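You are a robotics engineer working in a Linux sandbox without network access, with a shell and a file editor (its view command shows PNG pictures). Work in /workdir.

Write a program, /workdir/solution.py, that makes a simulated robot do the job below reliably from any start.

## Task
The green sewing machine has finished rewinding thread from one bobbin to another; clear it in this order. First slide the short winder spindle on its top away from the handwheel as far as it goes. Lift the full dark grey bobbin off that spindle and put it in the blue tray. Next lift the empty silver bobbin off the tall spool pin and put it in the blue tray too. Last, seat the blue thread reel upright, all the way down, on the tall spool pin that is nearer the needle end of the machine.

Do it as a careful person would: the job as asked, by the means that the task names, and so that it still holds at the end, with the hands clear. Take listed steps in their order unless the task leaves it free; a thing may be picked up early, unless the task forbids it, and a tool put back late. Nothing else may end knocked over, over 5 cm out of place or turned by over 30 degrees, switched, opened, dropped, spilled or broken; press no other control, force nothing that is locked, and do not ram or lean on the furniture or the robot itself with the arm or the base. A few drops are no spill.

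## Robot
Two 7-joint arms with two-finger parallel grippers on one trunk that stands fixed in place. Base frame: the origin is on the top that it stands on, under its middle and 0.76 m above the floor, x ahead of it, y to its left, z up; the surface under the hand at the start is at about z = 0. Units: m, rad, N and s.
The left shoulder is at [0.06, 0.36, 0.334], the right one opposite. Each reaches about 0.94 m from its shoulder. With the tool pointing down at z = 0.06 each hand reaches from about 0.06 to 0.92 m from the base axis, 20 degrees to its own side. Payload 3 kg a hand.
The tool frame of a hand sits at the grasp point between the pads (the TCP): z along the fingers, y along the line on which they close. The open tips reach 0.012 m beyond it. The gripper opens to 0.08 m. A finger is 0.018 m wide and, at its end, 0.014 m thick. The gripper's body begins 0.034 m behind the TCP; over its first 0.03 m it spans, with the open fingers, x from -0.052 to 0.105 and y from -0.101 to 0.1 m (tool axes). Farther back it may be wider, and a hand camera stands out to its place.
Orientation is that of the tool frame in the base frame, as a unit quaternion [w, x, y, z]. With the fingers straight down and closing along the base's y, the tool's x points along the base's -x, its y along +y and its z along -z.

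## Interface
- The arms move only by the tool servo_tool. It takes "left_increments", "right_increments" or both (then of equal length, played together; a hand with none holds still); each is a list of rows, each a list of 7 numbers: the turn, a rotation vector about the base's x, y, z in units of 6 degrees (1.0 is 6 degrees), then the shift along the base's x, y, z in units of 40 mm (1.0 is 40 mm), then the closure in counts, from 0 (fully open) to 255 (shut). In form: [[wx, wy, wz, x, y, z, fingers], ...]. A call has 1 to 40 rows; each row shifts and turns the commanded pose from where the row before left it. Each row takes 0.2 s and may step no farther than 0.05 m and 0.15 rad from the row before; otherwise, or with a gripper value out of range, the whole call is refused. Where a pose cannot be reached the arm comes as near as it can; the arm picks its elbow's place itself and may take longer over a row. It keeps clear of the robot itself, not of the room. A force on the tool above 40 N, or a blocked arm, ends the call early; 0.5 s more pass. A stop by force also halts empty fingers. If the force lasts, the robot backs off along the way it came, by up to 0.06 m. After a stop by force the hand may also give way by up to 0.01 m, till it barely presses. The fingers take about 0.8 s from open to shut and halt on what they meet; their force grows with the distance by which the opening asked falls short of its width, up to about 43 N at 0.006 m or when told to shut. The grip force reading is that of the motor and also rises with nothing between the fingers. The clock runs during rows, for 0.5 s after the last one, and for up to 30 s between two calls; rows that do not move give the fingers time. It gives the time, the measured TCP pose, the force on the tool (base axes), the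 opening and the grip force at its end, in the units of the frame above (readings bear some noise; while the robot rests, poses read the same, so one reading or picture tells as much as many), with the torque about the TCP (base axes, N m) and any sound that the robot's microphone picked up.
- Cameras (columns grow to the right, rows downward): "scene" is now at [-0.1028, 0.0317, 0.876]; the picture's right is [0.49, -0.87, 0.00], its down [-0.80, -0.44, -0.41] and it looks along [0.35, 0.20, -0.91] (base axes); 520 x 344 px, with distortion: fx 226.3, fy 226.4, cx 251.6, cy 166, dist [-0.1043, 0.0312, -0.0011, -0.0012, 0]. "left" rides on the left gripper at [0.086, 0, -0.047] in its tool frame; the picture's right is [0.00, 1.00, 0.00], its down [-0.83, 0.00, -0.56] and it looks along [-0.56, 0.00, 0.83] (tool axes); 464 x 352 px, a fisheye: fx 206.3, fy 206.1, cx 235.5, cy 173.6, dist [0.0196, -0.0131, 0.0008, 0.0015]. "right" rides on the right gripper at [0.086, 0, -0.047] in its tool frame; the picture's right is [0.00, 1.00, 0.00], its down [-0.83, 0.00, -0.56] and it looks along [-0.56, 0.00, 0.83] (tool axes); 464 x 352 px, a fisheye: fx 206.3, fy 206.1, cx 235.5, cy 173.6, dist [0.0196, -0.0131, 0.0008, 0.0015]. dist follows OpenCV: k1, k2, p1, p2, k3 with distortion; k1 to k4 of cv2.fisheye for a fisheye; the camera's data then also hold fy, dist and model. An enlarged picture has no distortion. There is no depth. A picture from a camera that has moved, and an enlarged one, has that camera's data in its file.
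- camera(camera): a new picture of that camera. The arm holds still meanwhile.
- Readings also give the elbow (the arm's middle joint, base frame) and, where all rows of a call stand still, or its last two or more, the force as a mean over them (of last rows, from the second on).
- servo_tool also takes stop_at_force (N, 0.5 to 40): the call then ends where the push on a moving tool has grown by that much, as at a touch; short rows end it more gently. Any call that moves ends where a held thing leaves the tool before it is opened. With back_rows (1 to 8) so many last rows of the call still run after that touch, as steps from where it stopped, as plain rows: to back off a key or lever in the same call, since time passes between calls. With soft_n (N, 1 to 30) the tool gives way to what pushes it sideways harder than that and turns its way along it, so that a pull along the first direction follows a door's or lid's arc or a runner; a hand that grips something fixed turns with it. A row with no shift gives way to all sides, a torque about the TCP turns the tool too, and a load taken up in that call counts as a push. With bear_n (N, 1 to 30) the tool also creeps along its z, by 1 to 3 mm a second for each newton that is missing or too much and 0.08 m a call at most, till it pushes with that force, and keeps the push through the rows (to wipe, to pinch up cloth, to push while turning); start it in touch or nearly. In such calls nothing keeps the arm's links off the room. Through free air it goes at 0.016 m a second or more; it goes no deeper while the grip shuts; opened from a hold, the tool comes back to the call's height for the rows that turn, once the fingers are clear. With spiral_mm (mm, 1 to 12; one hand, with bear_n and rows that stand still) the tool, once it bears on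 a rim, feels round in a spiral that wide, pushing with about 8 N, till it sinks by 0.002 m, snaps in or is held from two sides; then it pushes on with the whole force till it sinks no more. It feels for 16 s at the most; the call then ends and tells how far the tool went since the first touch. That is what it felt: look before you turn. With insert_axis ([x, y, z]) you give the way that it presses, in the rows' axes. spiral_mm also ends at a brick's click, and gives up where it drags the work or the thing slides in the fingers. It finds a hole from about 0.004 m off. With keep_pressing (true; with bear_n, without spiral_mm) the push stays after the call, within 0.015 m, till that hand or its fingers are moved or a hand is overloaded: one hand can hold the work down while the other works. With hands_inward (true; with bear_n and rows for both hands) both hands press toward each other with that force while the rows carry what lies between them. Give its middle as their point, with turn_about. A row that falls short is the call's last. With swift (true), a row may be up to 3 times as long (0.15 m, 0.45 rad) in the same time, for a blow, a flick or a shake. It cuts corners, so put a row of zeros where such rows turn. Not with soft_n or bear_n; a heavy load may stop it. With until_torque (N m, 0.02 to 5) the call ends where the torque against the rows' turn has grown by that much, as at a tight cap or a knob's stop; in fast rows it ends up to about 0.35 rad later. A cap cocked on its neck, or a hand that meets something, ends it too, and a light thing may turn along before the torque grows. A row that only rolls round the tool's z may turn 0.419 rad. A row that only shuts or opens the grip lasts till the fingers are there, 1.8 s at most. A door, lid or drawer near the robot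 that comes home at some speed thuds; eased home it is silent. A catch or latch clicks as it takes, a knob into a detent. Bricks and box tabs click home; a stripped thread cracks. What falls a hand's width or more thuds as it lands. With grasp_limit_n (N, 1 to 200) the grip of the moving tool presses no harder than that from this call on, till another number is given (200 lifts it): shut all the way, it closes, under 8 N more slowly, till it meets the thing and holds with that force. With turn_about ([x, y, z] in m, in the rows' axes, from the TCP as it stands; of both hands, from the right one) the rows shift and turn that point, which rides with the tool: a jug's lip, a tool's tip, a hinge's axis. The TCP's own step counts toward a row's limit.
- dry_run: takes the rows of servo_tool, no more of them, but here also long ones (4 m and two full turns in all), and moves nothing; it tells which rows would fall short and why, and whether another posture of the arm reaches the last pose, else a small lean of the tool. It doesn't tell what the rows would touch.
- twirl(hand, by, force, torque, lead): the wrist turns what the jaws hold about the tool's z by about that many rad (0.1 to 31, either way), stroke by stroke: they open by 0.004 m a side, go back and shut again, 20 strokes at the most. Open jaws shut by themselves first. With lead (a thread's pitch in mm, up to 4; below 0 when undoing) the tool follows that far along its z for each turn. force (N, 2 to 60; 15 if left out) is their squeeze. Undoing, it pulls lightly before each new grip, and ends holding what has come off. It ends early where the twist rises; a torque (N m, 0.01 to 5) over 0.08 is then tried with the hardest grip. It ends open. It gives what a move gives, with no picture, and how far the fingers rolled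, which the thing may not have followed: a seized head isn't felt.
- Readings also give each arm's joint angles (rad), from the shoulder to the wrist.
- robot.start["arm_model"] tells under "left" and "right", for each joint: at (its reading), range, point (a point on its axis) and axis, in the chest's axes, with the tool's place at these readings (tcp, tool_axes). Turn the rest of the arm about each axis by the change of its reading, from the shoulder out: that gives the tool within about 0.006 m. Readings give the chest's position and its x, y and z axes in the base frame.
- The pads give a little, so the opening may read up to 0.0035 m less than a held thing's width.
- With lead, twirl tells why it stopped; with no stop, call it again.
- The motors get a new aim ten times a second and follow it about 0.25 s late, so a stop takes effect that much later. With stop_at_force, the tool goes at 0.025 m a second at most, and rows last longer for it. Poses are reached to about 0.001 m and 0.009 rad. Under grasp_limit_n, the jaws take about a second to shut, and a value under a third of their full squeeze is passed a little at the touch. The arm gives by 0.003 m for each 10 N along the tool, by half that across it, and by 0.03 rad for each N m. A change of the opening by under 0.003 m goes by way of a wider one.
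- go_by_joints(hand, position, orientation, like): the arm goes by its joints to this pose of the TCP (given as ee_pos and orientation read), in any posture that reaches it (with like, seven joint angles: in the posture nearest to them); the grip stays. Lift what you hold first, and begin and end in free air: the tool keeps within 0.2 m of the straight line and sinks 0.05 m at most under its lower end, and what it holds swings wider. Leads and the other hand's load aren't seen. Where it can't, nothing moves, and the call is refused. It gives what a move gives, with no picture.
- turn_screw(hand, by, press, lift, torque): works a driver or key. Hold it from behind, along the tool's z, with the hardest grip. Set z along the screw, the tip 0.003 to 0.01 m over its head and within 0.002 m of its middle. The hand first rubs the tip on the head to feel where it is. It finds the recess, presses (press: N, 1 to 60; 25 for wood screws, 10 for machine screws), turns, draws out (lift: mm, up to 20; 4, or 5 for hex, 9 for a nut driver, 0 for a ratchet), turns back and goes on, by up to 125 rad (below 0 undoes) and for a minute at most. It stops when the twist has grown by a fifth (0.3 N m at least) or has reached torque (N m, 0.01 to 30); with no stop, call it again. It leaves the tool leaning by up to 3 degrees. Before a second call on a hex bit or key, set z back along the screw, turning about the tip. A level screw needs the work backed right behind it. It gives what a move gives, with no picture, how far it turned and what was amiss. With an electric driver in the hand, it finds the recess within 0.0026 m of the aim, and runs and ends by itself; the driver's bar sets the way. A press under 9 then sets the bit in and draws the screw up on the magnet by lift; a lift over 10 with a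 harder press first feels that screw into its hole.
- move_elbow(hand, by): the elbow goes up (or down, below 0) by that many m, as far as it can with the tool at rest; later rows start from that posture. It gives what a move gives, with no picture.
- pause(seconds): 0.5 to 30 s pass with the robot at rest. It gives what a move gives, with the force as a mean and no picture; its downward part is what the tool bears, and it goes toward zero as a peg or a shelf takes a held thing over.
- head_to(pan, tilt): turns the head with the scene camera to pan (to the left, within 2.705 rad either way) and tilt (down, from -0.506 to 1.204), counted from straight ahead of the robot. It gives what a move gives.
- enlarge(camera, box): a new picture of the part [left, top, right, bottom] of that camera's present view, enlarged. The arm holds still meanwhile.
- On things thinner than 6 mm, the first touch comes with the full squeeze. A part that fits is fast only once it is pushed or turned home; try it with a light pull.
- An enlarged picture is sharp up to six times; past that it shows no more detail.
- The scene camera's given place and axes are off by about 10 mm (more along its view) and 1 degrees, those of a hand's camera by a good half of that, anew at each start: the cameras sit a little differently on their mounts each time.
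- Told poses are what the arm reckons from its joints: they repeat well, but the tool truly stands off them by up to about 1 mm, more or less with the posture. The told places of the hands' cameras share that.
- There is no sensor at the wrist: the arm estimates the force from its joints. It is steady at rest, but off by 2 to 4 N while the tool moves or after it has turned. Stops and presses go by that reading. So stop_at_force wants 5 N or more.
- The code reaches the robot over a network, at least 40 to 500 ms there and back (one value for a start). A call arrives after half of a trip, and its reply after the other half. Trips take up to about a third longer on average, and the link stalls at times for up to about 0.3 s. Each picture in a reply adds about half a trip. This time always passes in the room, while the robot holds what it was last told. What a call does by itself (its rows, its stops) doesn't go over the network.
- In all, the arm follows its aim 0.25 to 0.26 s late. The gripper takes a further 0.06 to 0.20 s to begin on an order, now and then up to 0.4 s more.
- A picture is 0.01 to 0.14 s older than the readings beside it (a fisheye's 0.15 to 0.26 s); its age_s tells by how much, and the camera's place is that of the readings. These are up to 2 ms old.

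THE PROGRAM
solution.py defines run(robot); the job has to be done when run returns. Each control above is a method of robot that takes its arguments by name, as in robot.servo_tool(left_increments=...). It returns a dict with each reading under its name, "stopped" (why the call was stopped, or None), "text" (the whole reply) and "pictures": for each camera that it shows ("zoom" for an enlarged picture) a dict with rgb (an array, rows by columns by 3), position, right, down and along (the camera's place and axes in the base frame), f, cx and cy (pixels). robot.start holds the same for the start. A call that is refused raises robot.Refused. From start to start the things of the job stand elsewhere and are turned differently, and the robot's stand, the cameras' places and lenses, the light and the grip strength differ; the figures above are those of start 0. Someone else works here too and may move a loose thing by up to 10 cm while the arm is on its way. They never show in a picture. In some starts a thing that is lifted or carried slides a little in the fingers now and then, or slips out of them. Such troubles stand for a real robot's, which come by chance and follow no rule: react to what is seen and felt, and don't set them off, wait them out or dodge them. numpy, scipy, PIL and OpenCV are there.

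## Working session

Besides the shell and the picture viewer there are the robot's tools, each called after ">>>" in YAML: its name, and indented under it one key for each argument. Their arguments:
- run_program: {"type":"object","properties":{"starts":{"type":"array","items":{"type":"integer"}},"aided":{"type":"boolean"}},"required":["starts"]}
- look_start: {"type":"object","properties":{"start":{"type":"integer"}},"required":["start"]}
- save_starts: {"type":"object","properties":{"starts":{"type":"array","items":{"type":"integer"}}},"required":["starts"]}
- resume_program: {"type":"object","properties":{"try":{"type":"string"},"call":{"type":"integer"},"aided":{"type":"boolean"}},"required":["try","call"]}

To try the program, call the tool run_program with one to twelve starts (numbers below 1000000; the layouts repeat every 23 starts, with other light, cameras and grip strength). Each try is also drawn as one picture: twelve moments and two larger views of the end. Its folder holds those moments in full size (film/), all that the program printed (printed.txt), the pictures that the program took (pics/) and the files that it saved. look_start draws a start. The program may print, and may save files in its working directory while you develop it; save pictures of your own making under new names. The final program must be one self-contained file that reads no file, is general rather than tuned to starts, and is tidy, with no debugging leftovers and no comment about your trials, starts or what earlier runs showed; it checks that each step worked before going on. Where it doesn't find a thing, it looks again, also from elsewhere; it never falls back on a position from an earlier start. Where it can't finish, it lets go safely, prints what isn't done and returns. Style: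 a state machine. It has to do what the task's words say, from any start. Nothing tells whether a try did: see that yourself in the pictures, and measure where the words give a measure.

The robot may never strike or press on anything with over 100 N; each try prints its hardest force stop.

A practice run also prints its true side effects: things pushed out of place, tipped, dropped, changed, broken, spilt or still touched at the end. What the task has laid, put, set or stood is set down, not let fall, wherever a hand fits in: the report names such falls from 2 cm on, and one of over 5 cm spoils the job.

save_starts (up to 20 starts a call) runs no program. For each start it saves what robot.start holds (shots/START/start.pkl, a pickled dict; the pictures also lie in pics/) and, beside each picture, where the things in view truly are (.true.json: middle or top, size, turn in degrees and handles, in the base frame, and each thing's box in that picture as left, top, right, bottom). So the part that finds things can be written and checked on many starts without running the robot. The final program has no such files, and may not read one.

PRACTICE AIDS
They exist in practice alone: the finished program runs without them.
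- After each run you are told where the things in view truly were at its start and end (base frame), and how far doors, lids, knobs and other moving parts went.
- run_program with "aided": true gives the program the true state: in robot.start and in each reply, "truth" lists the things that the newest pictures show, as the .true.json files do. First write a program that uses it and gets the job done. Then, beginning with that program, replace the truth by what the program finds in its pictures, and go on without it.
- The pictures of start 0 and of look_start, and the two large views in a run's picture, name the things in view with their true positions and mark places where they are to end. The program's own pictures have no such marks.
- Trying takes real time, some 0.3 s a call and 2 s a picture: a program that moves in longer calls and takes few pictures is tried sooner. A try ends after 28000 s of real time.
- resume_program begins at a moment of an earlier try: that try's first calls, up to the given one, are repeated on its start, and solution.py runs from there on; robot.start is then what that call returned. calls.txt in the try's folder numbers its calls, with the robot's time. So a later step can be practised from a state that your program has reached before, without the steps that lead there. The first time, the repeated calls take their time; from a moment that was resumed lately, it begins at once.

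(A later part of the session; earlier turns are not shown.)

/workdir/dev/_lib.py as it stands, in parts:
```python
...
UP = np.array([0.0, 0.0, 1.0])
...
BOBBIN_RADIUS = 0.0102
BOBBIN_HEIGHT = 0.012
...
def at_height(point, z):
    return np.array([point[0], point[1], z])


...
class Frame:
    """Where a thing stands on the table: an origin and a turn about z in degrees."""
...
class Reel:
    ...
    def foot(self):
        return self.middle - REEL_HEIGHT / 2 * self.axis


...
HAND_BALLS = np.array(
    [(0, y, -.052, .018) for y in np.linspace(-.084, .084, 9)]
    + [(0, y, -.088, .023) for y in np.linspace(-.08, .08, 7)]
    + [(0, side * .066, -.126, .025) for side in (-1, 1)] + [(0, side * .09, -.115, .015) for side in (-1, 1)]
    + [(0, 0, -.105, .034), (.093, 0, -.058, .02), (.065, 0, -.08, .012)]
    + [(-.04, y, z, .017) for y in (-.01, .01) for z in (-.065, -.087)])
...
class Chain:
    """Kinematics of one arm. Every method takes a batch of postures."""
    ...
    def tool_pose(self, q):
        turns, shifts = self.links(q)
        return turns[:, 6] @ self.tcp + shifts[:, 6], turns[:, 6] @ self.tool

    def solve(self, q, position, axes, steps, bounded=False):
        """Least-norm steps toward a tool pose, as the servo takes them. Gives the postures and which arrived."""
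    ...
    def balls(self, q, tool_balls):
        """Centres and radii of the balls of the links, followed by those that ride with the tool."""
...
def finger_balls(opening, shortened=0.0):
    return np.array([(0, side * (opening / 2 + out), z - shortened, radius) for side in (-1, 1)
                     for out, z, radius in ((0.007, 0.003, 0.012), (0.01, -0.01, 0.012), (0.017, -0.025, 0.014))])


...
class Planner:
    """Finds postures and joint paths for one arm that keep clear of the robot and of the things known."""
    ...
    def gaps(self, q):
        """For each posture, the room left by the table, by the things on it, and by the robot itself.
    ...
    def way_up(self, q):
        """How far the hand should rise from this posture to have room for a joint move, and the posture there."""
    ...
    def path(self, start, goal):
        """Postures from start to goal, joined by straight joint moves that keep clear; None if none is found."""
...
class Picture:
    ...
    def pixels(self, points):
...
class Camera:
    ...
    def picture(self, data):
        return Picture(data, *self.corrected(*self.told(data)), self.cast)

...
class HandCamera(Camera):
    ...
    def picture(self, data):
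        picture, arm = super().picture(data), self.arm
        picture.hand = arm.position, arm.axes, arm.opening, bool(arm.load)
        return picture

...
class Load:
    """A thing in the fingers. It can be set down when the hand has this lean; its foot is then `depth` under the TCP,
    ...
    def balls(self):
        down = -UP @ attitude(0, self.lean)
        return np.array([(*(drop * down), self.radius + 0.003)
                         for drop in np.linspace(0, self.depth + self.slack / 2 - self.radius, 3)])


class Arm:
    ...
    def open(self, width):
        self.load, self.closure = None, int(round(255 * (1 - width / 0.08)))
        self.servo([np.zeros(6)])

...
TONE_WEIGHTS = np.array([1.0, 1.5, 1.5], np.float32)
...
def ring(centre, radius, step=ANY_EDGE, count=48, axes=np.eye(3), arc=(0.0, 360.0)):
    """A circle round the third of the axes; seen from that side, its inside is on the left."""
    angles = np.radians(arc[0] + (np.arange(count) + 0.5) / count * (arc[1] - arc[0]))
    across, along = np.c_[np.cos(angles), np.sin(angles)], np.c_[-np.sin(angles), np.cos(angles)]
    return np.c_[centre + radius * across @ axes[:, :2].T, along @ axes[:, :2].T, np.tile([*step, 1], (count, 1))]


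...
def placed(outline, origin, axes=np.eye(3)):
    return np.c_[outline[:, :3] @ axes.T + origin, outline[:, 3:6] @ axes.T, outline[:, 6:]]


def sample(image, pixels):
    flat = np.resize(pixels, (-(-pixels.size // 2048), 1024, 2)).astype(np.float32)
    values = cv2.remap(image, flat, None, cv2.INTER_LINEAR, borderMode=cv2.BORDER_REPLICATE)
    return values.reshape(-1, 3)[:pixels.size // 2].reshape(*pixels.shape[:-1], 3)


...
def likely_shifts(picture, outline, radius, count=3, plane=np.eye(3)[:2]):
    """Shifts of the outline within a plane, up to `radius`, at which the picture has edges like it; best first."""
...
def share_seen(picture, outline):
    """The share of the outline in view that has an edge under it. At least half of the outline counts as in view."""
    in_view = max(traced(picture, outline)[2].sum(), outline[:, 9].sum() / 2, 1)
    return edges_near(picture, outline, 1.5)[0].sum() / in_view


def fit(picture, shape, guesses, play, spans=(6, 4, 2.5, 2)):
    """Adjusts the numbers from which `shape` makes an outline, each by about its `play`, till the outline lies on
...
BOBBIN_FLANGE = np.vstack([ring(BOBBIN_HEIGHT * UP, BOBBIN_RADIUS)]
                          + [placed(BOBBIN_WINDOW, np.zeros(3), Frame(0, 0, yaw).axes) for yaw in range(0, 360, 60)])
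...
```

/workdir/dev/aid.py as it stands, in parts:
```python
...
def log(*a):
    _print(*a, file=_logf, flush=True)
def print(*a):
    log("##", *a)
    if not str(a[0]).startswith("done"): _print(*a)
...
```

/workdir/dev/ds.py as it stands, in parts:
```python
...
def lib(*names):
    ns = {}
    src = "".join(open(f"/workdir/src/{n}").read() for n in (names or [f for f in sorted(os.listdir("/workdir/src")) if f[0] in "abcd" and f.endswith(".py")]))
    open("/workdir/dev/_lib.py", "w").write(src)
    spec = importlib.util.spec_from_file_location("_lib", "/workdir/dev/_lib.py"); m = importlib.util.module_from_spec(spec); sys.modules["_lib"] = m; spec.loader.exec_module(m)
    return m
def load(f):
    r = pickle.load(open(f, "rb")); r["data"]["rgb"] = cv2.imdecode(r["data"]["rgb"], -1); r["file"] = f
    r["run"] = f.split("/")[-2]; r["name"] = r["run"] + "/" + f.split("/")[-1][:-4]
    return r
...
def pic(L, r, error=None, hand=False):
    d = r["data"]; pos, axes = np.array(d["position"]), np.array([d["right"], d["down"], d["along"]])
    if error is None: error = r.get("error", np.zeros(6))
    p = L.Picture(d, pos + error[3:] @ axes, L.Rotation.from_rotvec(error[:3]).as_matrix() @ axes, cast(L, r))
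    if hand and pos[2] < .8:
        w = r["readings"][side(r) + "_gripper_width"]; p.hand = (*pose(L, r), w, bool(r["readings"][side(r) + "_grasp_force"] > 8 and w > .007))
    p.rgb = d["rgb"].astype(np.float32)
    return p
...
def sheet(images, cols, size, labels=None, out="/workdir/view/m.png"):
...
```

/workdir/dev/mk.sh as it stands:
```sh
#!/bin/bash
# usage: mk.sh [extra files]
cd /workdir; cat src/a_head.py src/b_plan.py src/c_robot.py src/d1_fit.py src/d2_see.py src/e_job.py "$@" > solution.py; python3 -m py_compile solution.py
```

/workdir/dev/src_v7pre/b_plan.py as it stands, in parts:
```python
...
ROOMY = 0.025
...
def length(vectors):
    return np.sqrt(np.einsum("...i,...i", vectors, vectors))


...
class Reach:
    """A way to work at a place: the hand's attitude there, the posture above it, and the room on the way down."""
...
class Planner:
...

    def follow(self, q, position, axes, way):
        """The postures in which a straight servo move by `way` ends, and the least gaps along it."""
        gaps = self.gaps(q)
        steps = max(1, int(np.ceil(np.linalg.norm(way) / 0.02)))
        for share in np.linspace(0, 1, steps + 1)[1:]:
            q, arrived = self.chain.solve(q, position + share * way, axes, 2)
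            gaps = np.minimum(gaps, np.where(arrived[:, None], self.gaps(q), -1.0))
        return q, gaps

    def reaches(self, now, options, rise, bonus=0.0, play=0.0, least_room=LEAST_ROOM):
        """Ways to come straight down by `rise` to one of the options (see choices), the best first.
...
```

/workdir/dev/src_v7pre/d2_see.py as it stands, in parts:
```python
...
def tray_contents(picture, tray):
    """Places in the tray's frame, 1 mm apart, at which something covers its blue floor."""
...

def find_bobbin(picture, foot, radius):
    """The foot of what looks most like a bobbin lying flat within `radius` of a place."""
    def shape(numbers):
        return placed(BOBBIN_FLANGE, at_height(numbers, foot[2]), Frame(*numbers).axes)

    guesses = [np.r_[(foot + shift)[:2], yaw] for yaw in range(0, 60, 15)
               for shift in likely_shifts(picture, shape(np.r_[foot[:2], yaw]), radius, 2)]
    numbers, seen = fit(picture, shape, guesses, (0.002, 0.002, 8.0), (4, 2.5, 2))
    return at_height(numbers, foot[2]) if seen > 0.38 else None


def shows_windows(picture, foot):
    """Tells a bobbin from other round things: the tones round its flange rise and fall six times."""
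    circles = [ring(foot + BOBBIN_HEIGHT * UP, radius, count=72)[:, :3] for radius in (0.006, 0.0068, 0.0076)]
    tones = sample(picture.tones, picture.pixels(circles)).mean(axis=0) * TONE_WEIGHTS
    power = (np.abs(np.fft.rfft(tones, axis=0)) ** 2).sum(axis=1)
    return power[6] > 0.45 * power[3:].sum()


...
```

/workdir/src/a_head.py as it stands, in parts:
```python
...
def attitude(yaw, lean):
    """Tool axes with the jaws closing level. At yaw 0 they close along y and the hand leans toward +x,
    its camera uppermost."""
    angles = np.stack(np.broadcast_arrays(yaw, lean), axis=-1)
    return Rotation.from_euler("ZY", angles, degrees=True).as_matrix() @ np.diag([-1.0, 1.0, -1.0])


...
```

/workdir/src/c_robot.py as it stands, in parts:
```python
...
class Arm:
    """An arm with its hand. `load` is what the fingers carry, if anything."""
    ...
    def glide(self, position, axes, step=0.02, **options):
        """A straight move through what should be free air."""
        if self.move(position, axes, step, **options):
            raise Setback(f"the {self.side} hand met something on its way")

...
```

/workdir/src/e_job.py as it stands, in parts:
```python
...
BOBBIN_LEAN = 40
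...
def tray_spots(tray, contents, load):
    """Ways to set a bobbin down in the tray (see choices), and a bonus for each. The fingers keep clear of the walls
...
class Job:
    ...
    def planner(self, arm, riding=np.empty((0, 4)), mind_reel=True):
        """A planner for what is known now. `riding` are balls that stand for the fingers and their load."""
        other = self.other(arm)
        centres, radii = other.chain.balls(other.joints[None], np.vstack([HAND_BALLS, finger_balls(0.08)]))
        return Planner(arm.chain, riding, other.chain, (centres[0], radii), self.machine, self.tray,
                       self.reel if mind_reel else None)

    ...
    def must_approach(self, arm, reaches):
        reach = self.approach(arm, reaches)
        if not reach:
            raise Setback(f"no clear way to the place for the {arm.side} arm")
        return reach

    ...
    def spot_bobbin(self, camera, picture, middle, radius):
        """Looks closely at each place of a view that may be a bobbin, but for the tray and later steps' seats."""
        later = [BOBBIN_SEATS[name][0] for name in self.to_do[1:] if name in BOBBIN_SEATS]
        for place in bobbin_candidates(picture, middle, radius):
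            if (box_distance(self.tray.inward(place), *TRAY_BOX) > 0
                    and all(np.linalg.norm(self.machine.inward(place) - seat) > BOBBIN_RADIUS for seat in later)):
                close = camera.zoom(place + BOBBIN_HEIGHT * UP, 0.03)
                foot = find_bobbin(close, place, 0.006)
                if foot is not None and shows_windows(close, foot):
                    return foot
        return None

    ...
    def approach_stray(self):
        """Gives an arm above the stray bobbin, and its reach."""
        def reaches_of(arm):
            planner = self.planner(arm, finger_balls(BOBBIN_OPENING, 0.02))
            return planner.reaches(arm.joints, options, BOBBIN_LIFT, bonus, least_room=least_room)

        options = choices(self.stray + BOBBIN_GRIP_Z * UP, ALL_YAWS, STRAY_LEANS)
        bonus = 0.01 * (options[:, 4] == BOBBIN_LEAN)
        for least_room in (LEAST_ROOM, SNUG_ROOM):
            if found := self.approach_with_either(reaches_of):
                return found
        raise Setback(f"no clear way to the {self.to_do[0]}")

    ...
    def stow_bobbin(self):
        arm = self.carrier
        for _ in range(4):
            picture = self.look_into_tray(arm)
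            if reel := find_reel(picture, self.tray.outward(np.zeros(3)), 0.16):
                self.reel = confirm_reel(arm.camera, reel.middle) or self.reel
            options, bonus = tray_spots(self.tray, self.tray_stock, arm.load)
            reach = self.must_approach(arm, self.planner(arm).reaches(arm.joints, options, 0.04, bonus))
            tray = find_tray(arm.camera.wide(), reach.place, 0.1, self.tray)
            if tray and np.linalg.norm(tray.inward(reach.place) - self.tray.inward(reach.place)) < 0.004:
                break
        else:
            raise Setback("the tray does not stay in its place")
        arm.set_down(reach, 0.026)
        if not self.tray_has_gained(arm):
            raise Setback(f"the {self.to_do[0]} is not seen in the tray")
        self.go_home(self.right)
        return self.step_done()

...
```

View /workdir/view/m.png

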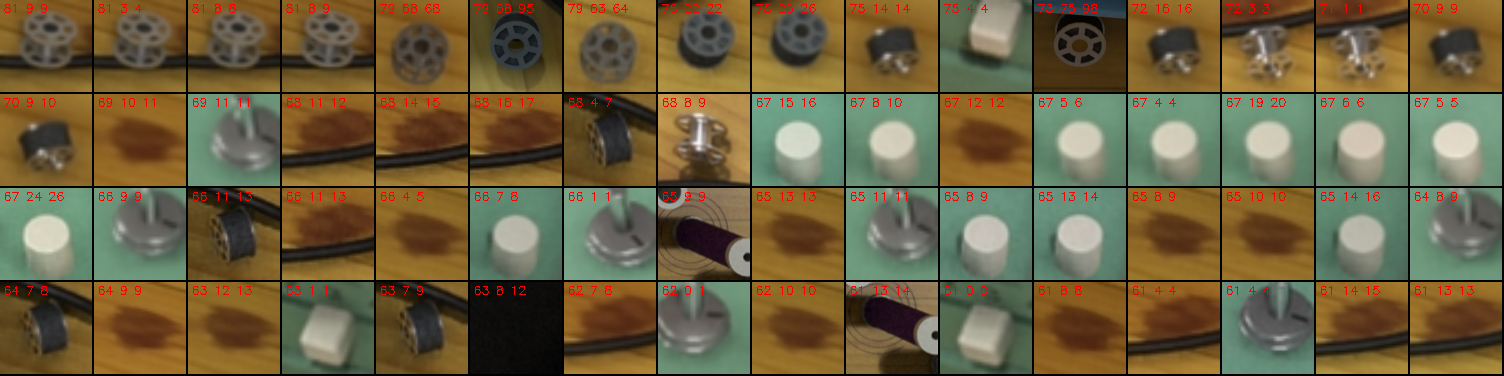

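```bash
cd /workdir && cat > dev/t_edge.py <<'EOF'
import sys, re, time; sys.path.insert(0, 'dev')
from ds import *
L = lib()
from _lib import *
def on_edge(picture, foot, radius):
    def axes_of(numbers):
        return Rotation.from_euler("ZYZ", (numbers[2], 90, numbers[3]), degrees=True).as_matrix()
    def shape(numbers):
        axes, middle = axes_of(numbers), at_height(numbers, foot[2] + BOBBIN_RADIUS)
        back = middle - BOBBIN_HEIGHT / 2 * axes[:, 2]
        level = axes_of([0, 0, numbers[2], 0])
        view = (picture.position - middle) @ level
        toward = np.degrees(np.arctan2(view[1], view[0]))
        return np.vstack([placed(BOBBIN_FLANGE, back, axes), ring(back, BOBBIN_RADIUS, count=36, axes=level, arc=(toward - 80, toward + 80))])
    eye = picture.position - foot
    facing = np.degrees(np.arctan2(eye[1], eye[0]))
    starts = [np.r_[foot[:2], facing + turn, roll] for turn in range(-60, 61, 20) for roll in (0, 20, 40)]
    guesses = [start + (*likely_shifts(picture, shape(start), radius, 1)[0][:2], 0, 0) for start in starts]
    guesses.sort(key=lambda g: -share_seen(picture, shape(g)))
    numbers, seen = fit(picture, shape, guesses[:6], (0.002, 0.002, 10.0, 8.0), (4, 2.5, 2))
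    axes = axes_of(numbers); centre = at_height(numbers, foot[2] + BOBBIN_RADIUS) + BOBBIN_HEIGHT / 2 * axes[:, 2]
    circles = [ring(centre, r, count=72, axes=axes)[:, :3] for r in (0.006, 0.0068, 0.0076)]
    tones = sample(picture.tones, picture.pixels(circles)).mean(axis=0) * TONE_WEIGHTS
    power = (np.abs(np.fft.rfft(tones, axis=0)) ** 2).sum(axis=1)
    return numbers, seen, power[6::6].sum() / power[3:].sum(), shape(numbers)
if __name__ == "__main__":
    rows, done = [], set()
    for d in sorted(glob.glob("runs/039*") + glob.glob("runs/047*"))[int(sys.argv[1])::2]:
        for l in open(d + "/log.txt"):
            m = re.match(r"\s+p(\d+) find_bobbin -> \[(.*?)\] \[(.*?)\]", l)
            if not m or float(m[3]) < .5: continue
            f = glob.glob(f"{d}/p{int(m[1]):03d}_spot_bobbin.pkl")
            if not f: continue
            r = load(f[0]); p = pic(L, r); foot = np.array(m[2].split(), float)
            key = (d, *np.round(foot / .01), *np.round(p.position / .05))
            if key in done or foot[2] > 0: continue
            done.add(key); t = time.time()
            numbers, seen, win, outline = on_edge(p, foot, 0.008)
            c = p.pixels(foot + 0.012 * UP); s = np.linalg.norm(p.pixels(foot + 0.012 * UP + 0.02 * p.axes[0]) - c)
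            im = r["data"]["rgb"].copy()
            plain = cv2.getRectSubPix(im, (int(2 * s), int(2 * s)), tuple(map(float, c)))
            for u, v in p.pixels(outline[:, :3]): cv2.circle(im, (int(u + .5), int(v + .5)), 1, (0, 255, 0), -1)
            crop = cv2.getRectSubPix(im, (int(2 * s), int(2 * s)), tuple(map(float, c)))
            rows.append((float(m[3]), seen, win, plain, crop, r["name"], numbers, time.time() - t))
    pickle.dump(rows, open(f"dev/edge{sys.argv[1]}.pkl", "wb"))
EOF
export OPENBLAS_NUM_THREADS=1; python3 dev/t_edge.py 0 & sleep 2; python3 dev/t_edge.py 1; wait; cat > dev/t_edge2.py <<'EOF'
import sys; sys.path.insert(0, 'dev')
from ds import *
rows = sum((pickle.load(open(f"dev/edge{i}.pkl", "rb")) for i in (0, 1)), [])
print(len(rows), np.mean([r[7] for r in rows]))
rows.sort(key=lambda r: -r[1])
sel = rows[:42]
sheet([im for r in sel for im in r[3:5]], 14, 108, [t for r in sel for t in (f"{r[0]*100:.0f} {r[1]*100:.0f} {r[2]*100:.0f}", r[5][1:3] + r[5][9:16])])
EOF
python3 dev/t_edge2.py
```

```text
128 1.383697124198079
```

View /workdir/view/m.png

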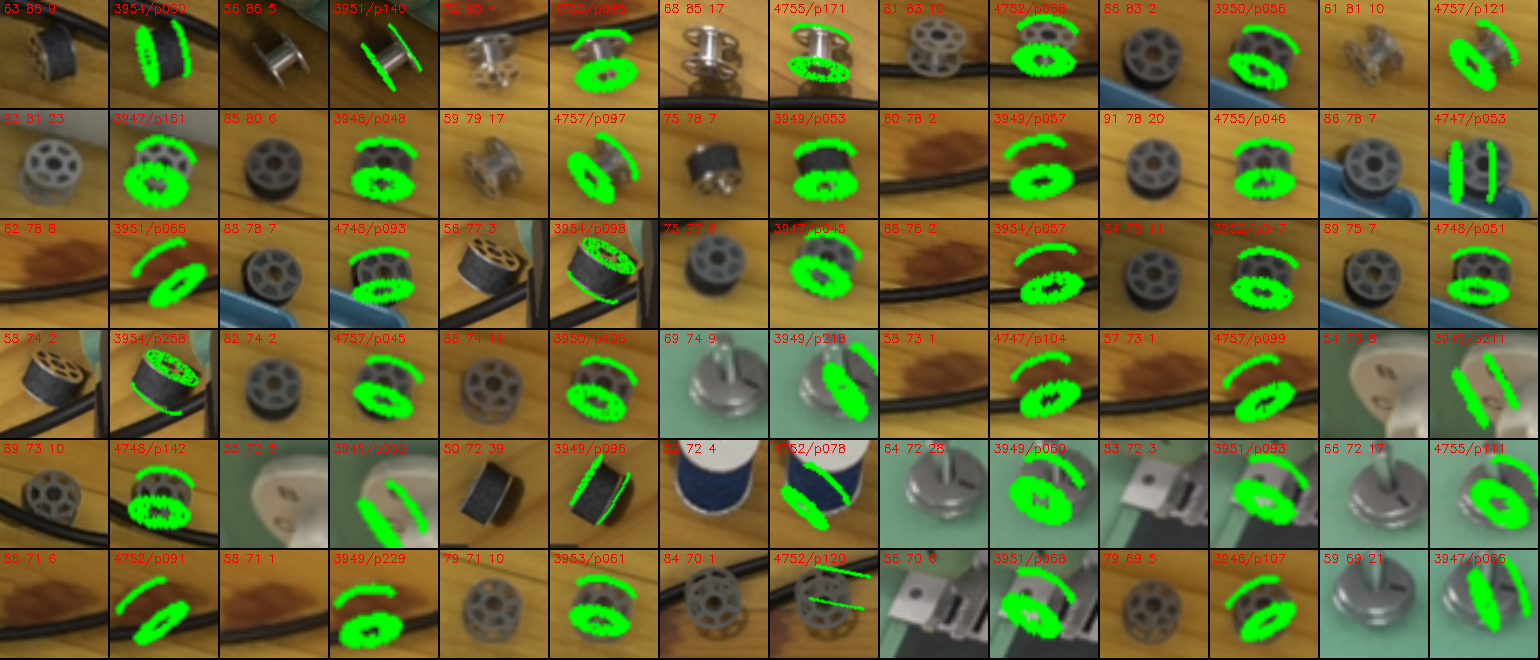

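```bash
cd /workdir && python3 - <<'EOF'
def sub(path, old, new):
    s = open(path).read()
    assert s.count(old) == 1, (path, old, s.count(old))
    open(path, "w").write(s.replace(old, new))
D, J = "src/d2_see.py", "src/e_job.py"
sub(D, "def find_bobbin(picture, foot, radius):", "def find_bobbin(picture, foot, radius, least_seen=0.38):")
sub(D, "if seen > 0.38 else None", "if seen > least_seen else None")
sub(D, "return power[6] > 0.45 * power[3:].sum()", "return power[6::6].sum() > 0.4 * power[3:].sum()")
sub(J, "foot = find_bobbin(close, place, 0.006)", "foot = find_bobbin(close, place, 0.006, least_seen=0.62)")
sub(J, '''        """Gives an arm above the stray bobbin, and its reach."""''', '''        """Gives an arm above the stray bobbin, and its reach. Each new try favours another line for the jaws."""''')
sub(J, '''        bonus = 0.01 * (options[:, 4] == BOBBIN_LEAN)
''', '''        favoured = np.cos(2 * np.radians(options[:, 3] - 45 * self.stray_tries)) * (self.stray_tries > 1)
        bonus = 0.01 * (favoured + (options[:, 4] == BOBBIN_LEAN))
''')
EOF
for s in 70 72 303 74; do a=$(grep -m1 "stow_bobbin w" runs/046_start$s/log.txt | awk '{print $3}'); echo "== $s"; sed -n "$((a)),$((a+16))p" runs/046_start$s/calls.txt | awk '{printf "%s %s; ", $2, $4}'; echo; done
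```

```text
== 70
58.7 servo_tool; 61.1 go_by_joints; 63.2 go_by_joints; 63.3 dry_run; 64.3 servo_tool; 64.5 camera; 65.4 enlarge; 70.4 go_by_joints; 71.8 go_by_joints; 71.9 dry_run; 73.7 servo_tool; 73.8 camera; 75.5 servo_tool; 79.1 servo_tool; 80.1 servo_tool; 82.5 servo_tool; 85.3 go_by_joints; 
== 72
58.1 servo_tool; 60.6 go_by_joints; 62.1 go_by_joints; 62.2 dry_run; 63.3 servo_tool; 63.4 camera; 64.5 enlarge; 69.0 go_by_joints; 69.2 dry_run; 71.8 servo_tool; 72.0 camera; 73.6 servo_tool; 77.0 servo_tool; 78.1 servo_tool; 80.5 servo_tool; 83.0 servo_tool; 84.7 go_by_joints; 
== 303
70.8 servo_tool; 73.5 go_by_joints; 75.1 go_by_joints; 75.3 dry_run; 76.5 servo_tool; 76.8 camera; 78.2 enlarge; 83.0 go_by_joints; 83.3 dry_run; 85.8 servo_tool; 86.1 camera; 87.9 servo_tool; 91.5 servo_tool; 92.7 servo_tool; 95.3 servo_tool; 97.9 servo_tool; 99.9 go_by_joints; 
== 74
60.9 servo_tool; 63.4 go_by_joints; 64.8 go_by_joints; 64.9 dry_run; 65.8 servo_tool; 65.9 camera; 66.7 enlarge; 70.8 go_by_joints; 70.9 dry_run; 73.5 servo_tool; 73.6 camera; 75.1 servo_tool; 78.4 servo_tool; 79.7 servo_tool; 80.7 servo_tool; 83.0 servo_tool; 85.4 servo_tool; 
```

```bash
cd /workdir && cat > dev/t_up.py <<'EOF'
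import sys, re; sys.path.insert(0, 'dev')
from ds import *
L = lib(); from _lib import *
for s in (70, 72, 303, 74):
    d = f"runs/046_start{s}"; txt = open(d + "/log.txt").read()
    r = load(sorted(glob.glob(d + "/p*_stow_bobbin.pkl"))[0])["readings"]
    m = Frame(*map(float, re.search(r"find_deck -> \((.*?)\)", txt)[1].split())); t = Frame(*map(float, re.findall(r"find_tray -> \((.*?)\)", txt)[-1].split()))
    ch, oc = Chain(r, "left"), Chain(r, "right")
    c, rad = oc.balls(np.array(r["right_joint angles"])[None], np.vstack([HAND_BALLS, finger_balls(0.08)]))
    pl = Planner(ch, np.vstack([finger_balls(.02), Load("", .0102, 40, .017).balls]), oc, (c[0], rad), m, t, None)
    q = np.array(r["left_joint angles"]); pos, ax = ch.tool_pose(q[None]); print(s, pos[0], "way_up", pl.way_up(q)[0])
    out = []
    for h in np.arange(0, .25, .04):
        q2, _ = ch.solve(q[None], pos + h * UP, ax, 5); q = q2[0]; out.append(np.round(pl.gaps(q2)[0] * 1000))
    print("  ", *out)
EOF
python3 dev/t_up.py
```

```text
70 [0.2249 0.0365 0.06  ] way_up 0.02
   [48. 12. 41.] [128.  52.  35.] [208.  61.  25.] [288.  75.  13.] [368.  83.   4.] [448.  85.   3.] [528.  98.   9.]
72 [0.1961 0.0515 0.0598] way_up 0.16
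   [48. 12. 81.] [128.  25.  77.] [208.  25.  76.] [288.  26.  78.] [368.  36.  83.] [448.  53.  90.] [528.  72. 100.]
303 [ 0.2466 -0.0001  0.0599] way_up 0.16
   [ 48.  12. 126.] [128.  25. 122.] [208.  25. 122.] [288.  27. 124.] [368.  38. 128.] [448.  55. 135.] [528.  73. 144.]
74 [ 0.2454 -0.0474  0.0592] way_up 0.16
   [ 46.  11. 128.] [126.  23. 146.] [206.  23. 146.] [286.  24. 147.] [366.  35. 151.] [446.  52. 158.] [526.  71. 166.]
```

```bash
cd /workdir && python3 - <<'EOF'
def sub(path, old, new):
    s = open(path).read()
    assert s.count(old) == 1, (path, old, s.count(old))
    open(path, "w").write(s.replace(old, new))
B, J = "src/b_plan.py", "src/e_job.py"
sub(B, '''    def follow(self, q, position, axes, way):
        """The postures in which a straight servo move by `way` ends, and the least gaps along it."""
        gaps = self.gaps(q)
        steps = max(1, int(np.ceil(np.linalg.norm(way) / 0.02)))
        for share in np.linspace(0, 1, steps + 1)[1:]:
            q, arrived = self.chain.solve(q, position + share * way, axes, 2)
            gaps = np.minimum(gaps, np.where(arrived[:, None], self.gaps(q), -1.0))
        return q, gaps
''', '''    def follow(self, q, position, axes, way, turn=np.zeros(3)):
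        """The postures in which a straight servo move by `way` and `turn` ends, and the least gaps along it."""
        gaps = self.gaps(q)
        steps = int(np.ceil(max(1, length(way).max() / 0.02, length(turn).max() / 0.08)))
        for share in np.linspace(0, 1, steps + 1)[1:]:
            turned = Rotation.from_rotvec(share * turn).as_matrix() @ axes
            q, arrived = self.chain.solve(q, position + share * way, turned, 2)
            gaps = np.minimum(gaps, np.where(arrived[:, None], self.gaps(q), -1.0))
        return q, gaps

    def direct_reach(self, now, options, rise, bonus):
        """The best way to one of the options that begins with a straight servo move; None if all are cramped."""
        q = np.tile(now, (len(options), 1))
        position, axes = self.chain.tool_pose(q)
        above, axes_there = options[:, :3] + rise * UP, attitude(options[:, 3], options[:, 4])
        turn = Rotation.from_matrix(axes_there @ np.swapaxes(axes, 1, 2)).as_rotvec()
        entry, gaps = self.follow(q, position, axes, above - position, turn)
        room = np.minimum(gaps, self.follow(entry, above, axes_there, -rise * UP)[1]).min(axis=1)
        best = np.argmax(np.minimum(room, ROOMY) + bonus)
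        reach = Reach(options[best, :3], *options[best, 3:], rise, entry[best], room[best])
        return reach if reach.room > ROOMY / 2 else None
''')
sub(J, '''            reach = self.must_approach(arm, self.planner(arm).reaches(arm.joints, options, 0.04, bonus))
''', '''            if reach := self.planner(arm).direct_reach(arm.joints, options, 0.04, bonus):
                arm.glide(reach.place + reach.rise * UP, reach.axes)
            else:
                reach = self.must_approach(arm, self.planner(arm).reaches(arm.joints, options, 0.04, bonus))
''')
EOF
cat > dev/direct.py <<'EOF'


# ---- log the direct reach
_dr = Planner.direct_reach
def _dr2(self, *a):
    r = _dr(self, *a); log("  DIRECT", r and f"{r.place} yaw {r.yaw:.0f} room {r.room:.3f}"); return r
Planner.direct_reach = _dr2
_sd = Arm.set_down
def _sd2(self, reach, opening):
    log("  DIRECT joints off", np.round(self.joints - reach.entry, 2))
    return _sd(self, reach, opening)
Arm.set_down = _sd2
EOF
cat > dev/t_dir.py <<'EOF'
import sys, re, time; sys.path.insert(0, 'dev')
from ds import *
L = lib("a_head.py", "b_plan.py", "c_robot.py", "d1_fit.py", "d2_see.py", "e_job.py"); from _lib import *
for d in sorted(glob.glob("runs/046*") + glob.glob("runs/038*")):
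    txt = open(d + "/log.txt").read(); out = []
    m = Frame(*map(float, re.search(r"find_deck -> \((.*?)\)", txt)[1].split())); t = Frame(*map(float, re.findall(r"find_tray -> \((.*?)\)", txt)[-1].split()))
    for f in sorted(glob.glob(d + "/p*_look_into_tray.pkl")):
        rr = load(f); r = rr["readings"]
        if not rr["hand"] or not rr["hand"][3] or rr["data"].get("model") == "fisheye": continue
        stock = tray_contents(pic(L, rr), t)
        ch, oc = Chain(r, "left"), Chain(r, "right")
        c, rad = oc.balls(np.array(r["right_joint angles"])[None], np.vstack([HAND_BALLS, finger_balls(0.08)]))
        pl = Planner(ch, np.empty((0, 4)), oc, (c[0], rad), m, t, None)
        options, bonus = tray_spots(t, stock, Load("", .0102, 40, .017))
        t0 = time.time(); x = pl.direct_reach(np.array(r["left_joint angles"]), options, 0.04, bonus)
        out.append(x and f"yaw {x.yaw:.0f} room {x.room:.3f} bonus {bonus[np.argmin(np.abs(options[:,3]-x.yaw))]-bonus.max():.3f} {time.time()-t0:.1f}s")
    print(d[5:], out)
EOF
OPENBLAS_NUM_THREADS=1 python3 dev/t_dir.py
```

```text
038_start101 ['yaw -5 room 0.020 bonus -0.001 0.3s', 'yaw -25 room 0.013 bonus -0.001 0.3s']
038_start202 ['yaw -5 room 0.021 bonus -0.001 0.3s', 'yaw -185 room 0.021 bonus -0.001 0.3s']
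038_start303 ['yaw -6 room 0.021 bonus -0.001 0.3s', 'yaw 154 room 0.017 bonus -0.003 0.3s']
038_start404 ['yaw -5 room 0.021 bonus -0.001 0.3s', 'yaw 165 room 0.020 bonus -0.004 0.3s']
038_start505 ['yaw -5 room 0.021 bonus -0.001 0.3s', 'yaw 165 room 0.020 bonus -0.005 0.3s']
038_start606 ['yaw -6 room 0.021 bonus -0.001 0.3s', 'yaw -26 room 0.013 bonus -0.001 0.3s']
038_start68 ['yaw -5 room 0.021 bonus -0.001 0.3s', 'yaw 165 room 0.020 bonus -0.004 0.3s']
038_start707 ['yaw -5 room 0.021 bonus -0.001 0.3s', 'yaw -25 room 0.014 bonus -0.001 0.3s']
046_start3 ['yaw -5 room 0.021 bonus -0.001 0.3s', 'yaw -25 room 0.013 bonus -0.002 0.3s']
046_start303 ['yaw -5 room 0.021 bonus -0.001 0.3s', 'yaw 165 room 0.020 bonus -0.006 0.3s']
046_start51 ['yaw -5 room 0.021 bonus -0.001 0.3s', 'yaw -25 room 0.014 bonus -0.001 0.3s']
046_start70 ['yaw -5 room 0.020 bonus -0.001 0.3s', 'yaw -15 room 0.020 bonus -0.006 0.1s']
046_start71 ['yaw -5 room 0.018 bonus -0.001 0.3s', 'yaw 155 room 0.016 bonus -0.005 0.2s']
046_start72 ['yaw -5 room 0.021 bonus -0.001 0.3s', 'yaw -25 room 0.014 bonus -0.001 0.3s']
046_start73 ['yaw -4 room 0.021 bonus -0.001 0.3s', 'yaw 166 room 0.019 bonus -0.004 0.3s']
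046_start74 ['yaw -4 room 0.020 bonus -0.001 0.3s', 'yaw 156 room 0.016 bonus -0.003 0.3s']
```

```bash
cd /workdir && dev/mk.sh dev/aid.py dev/direct.py
```

```text
(no output)
```

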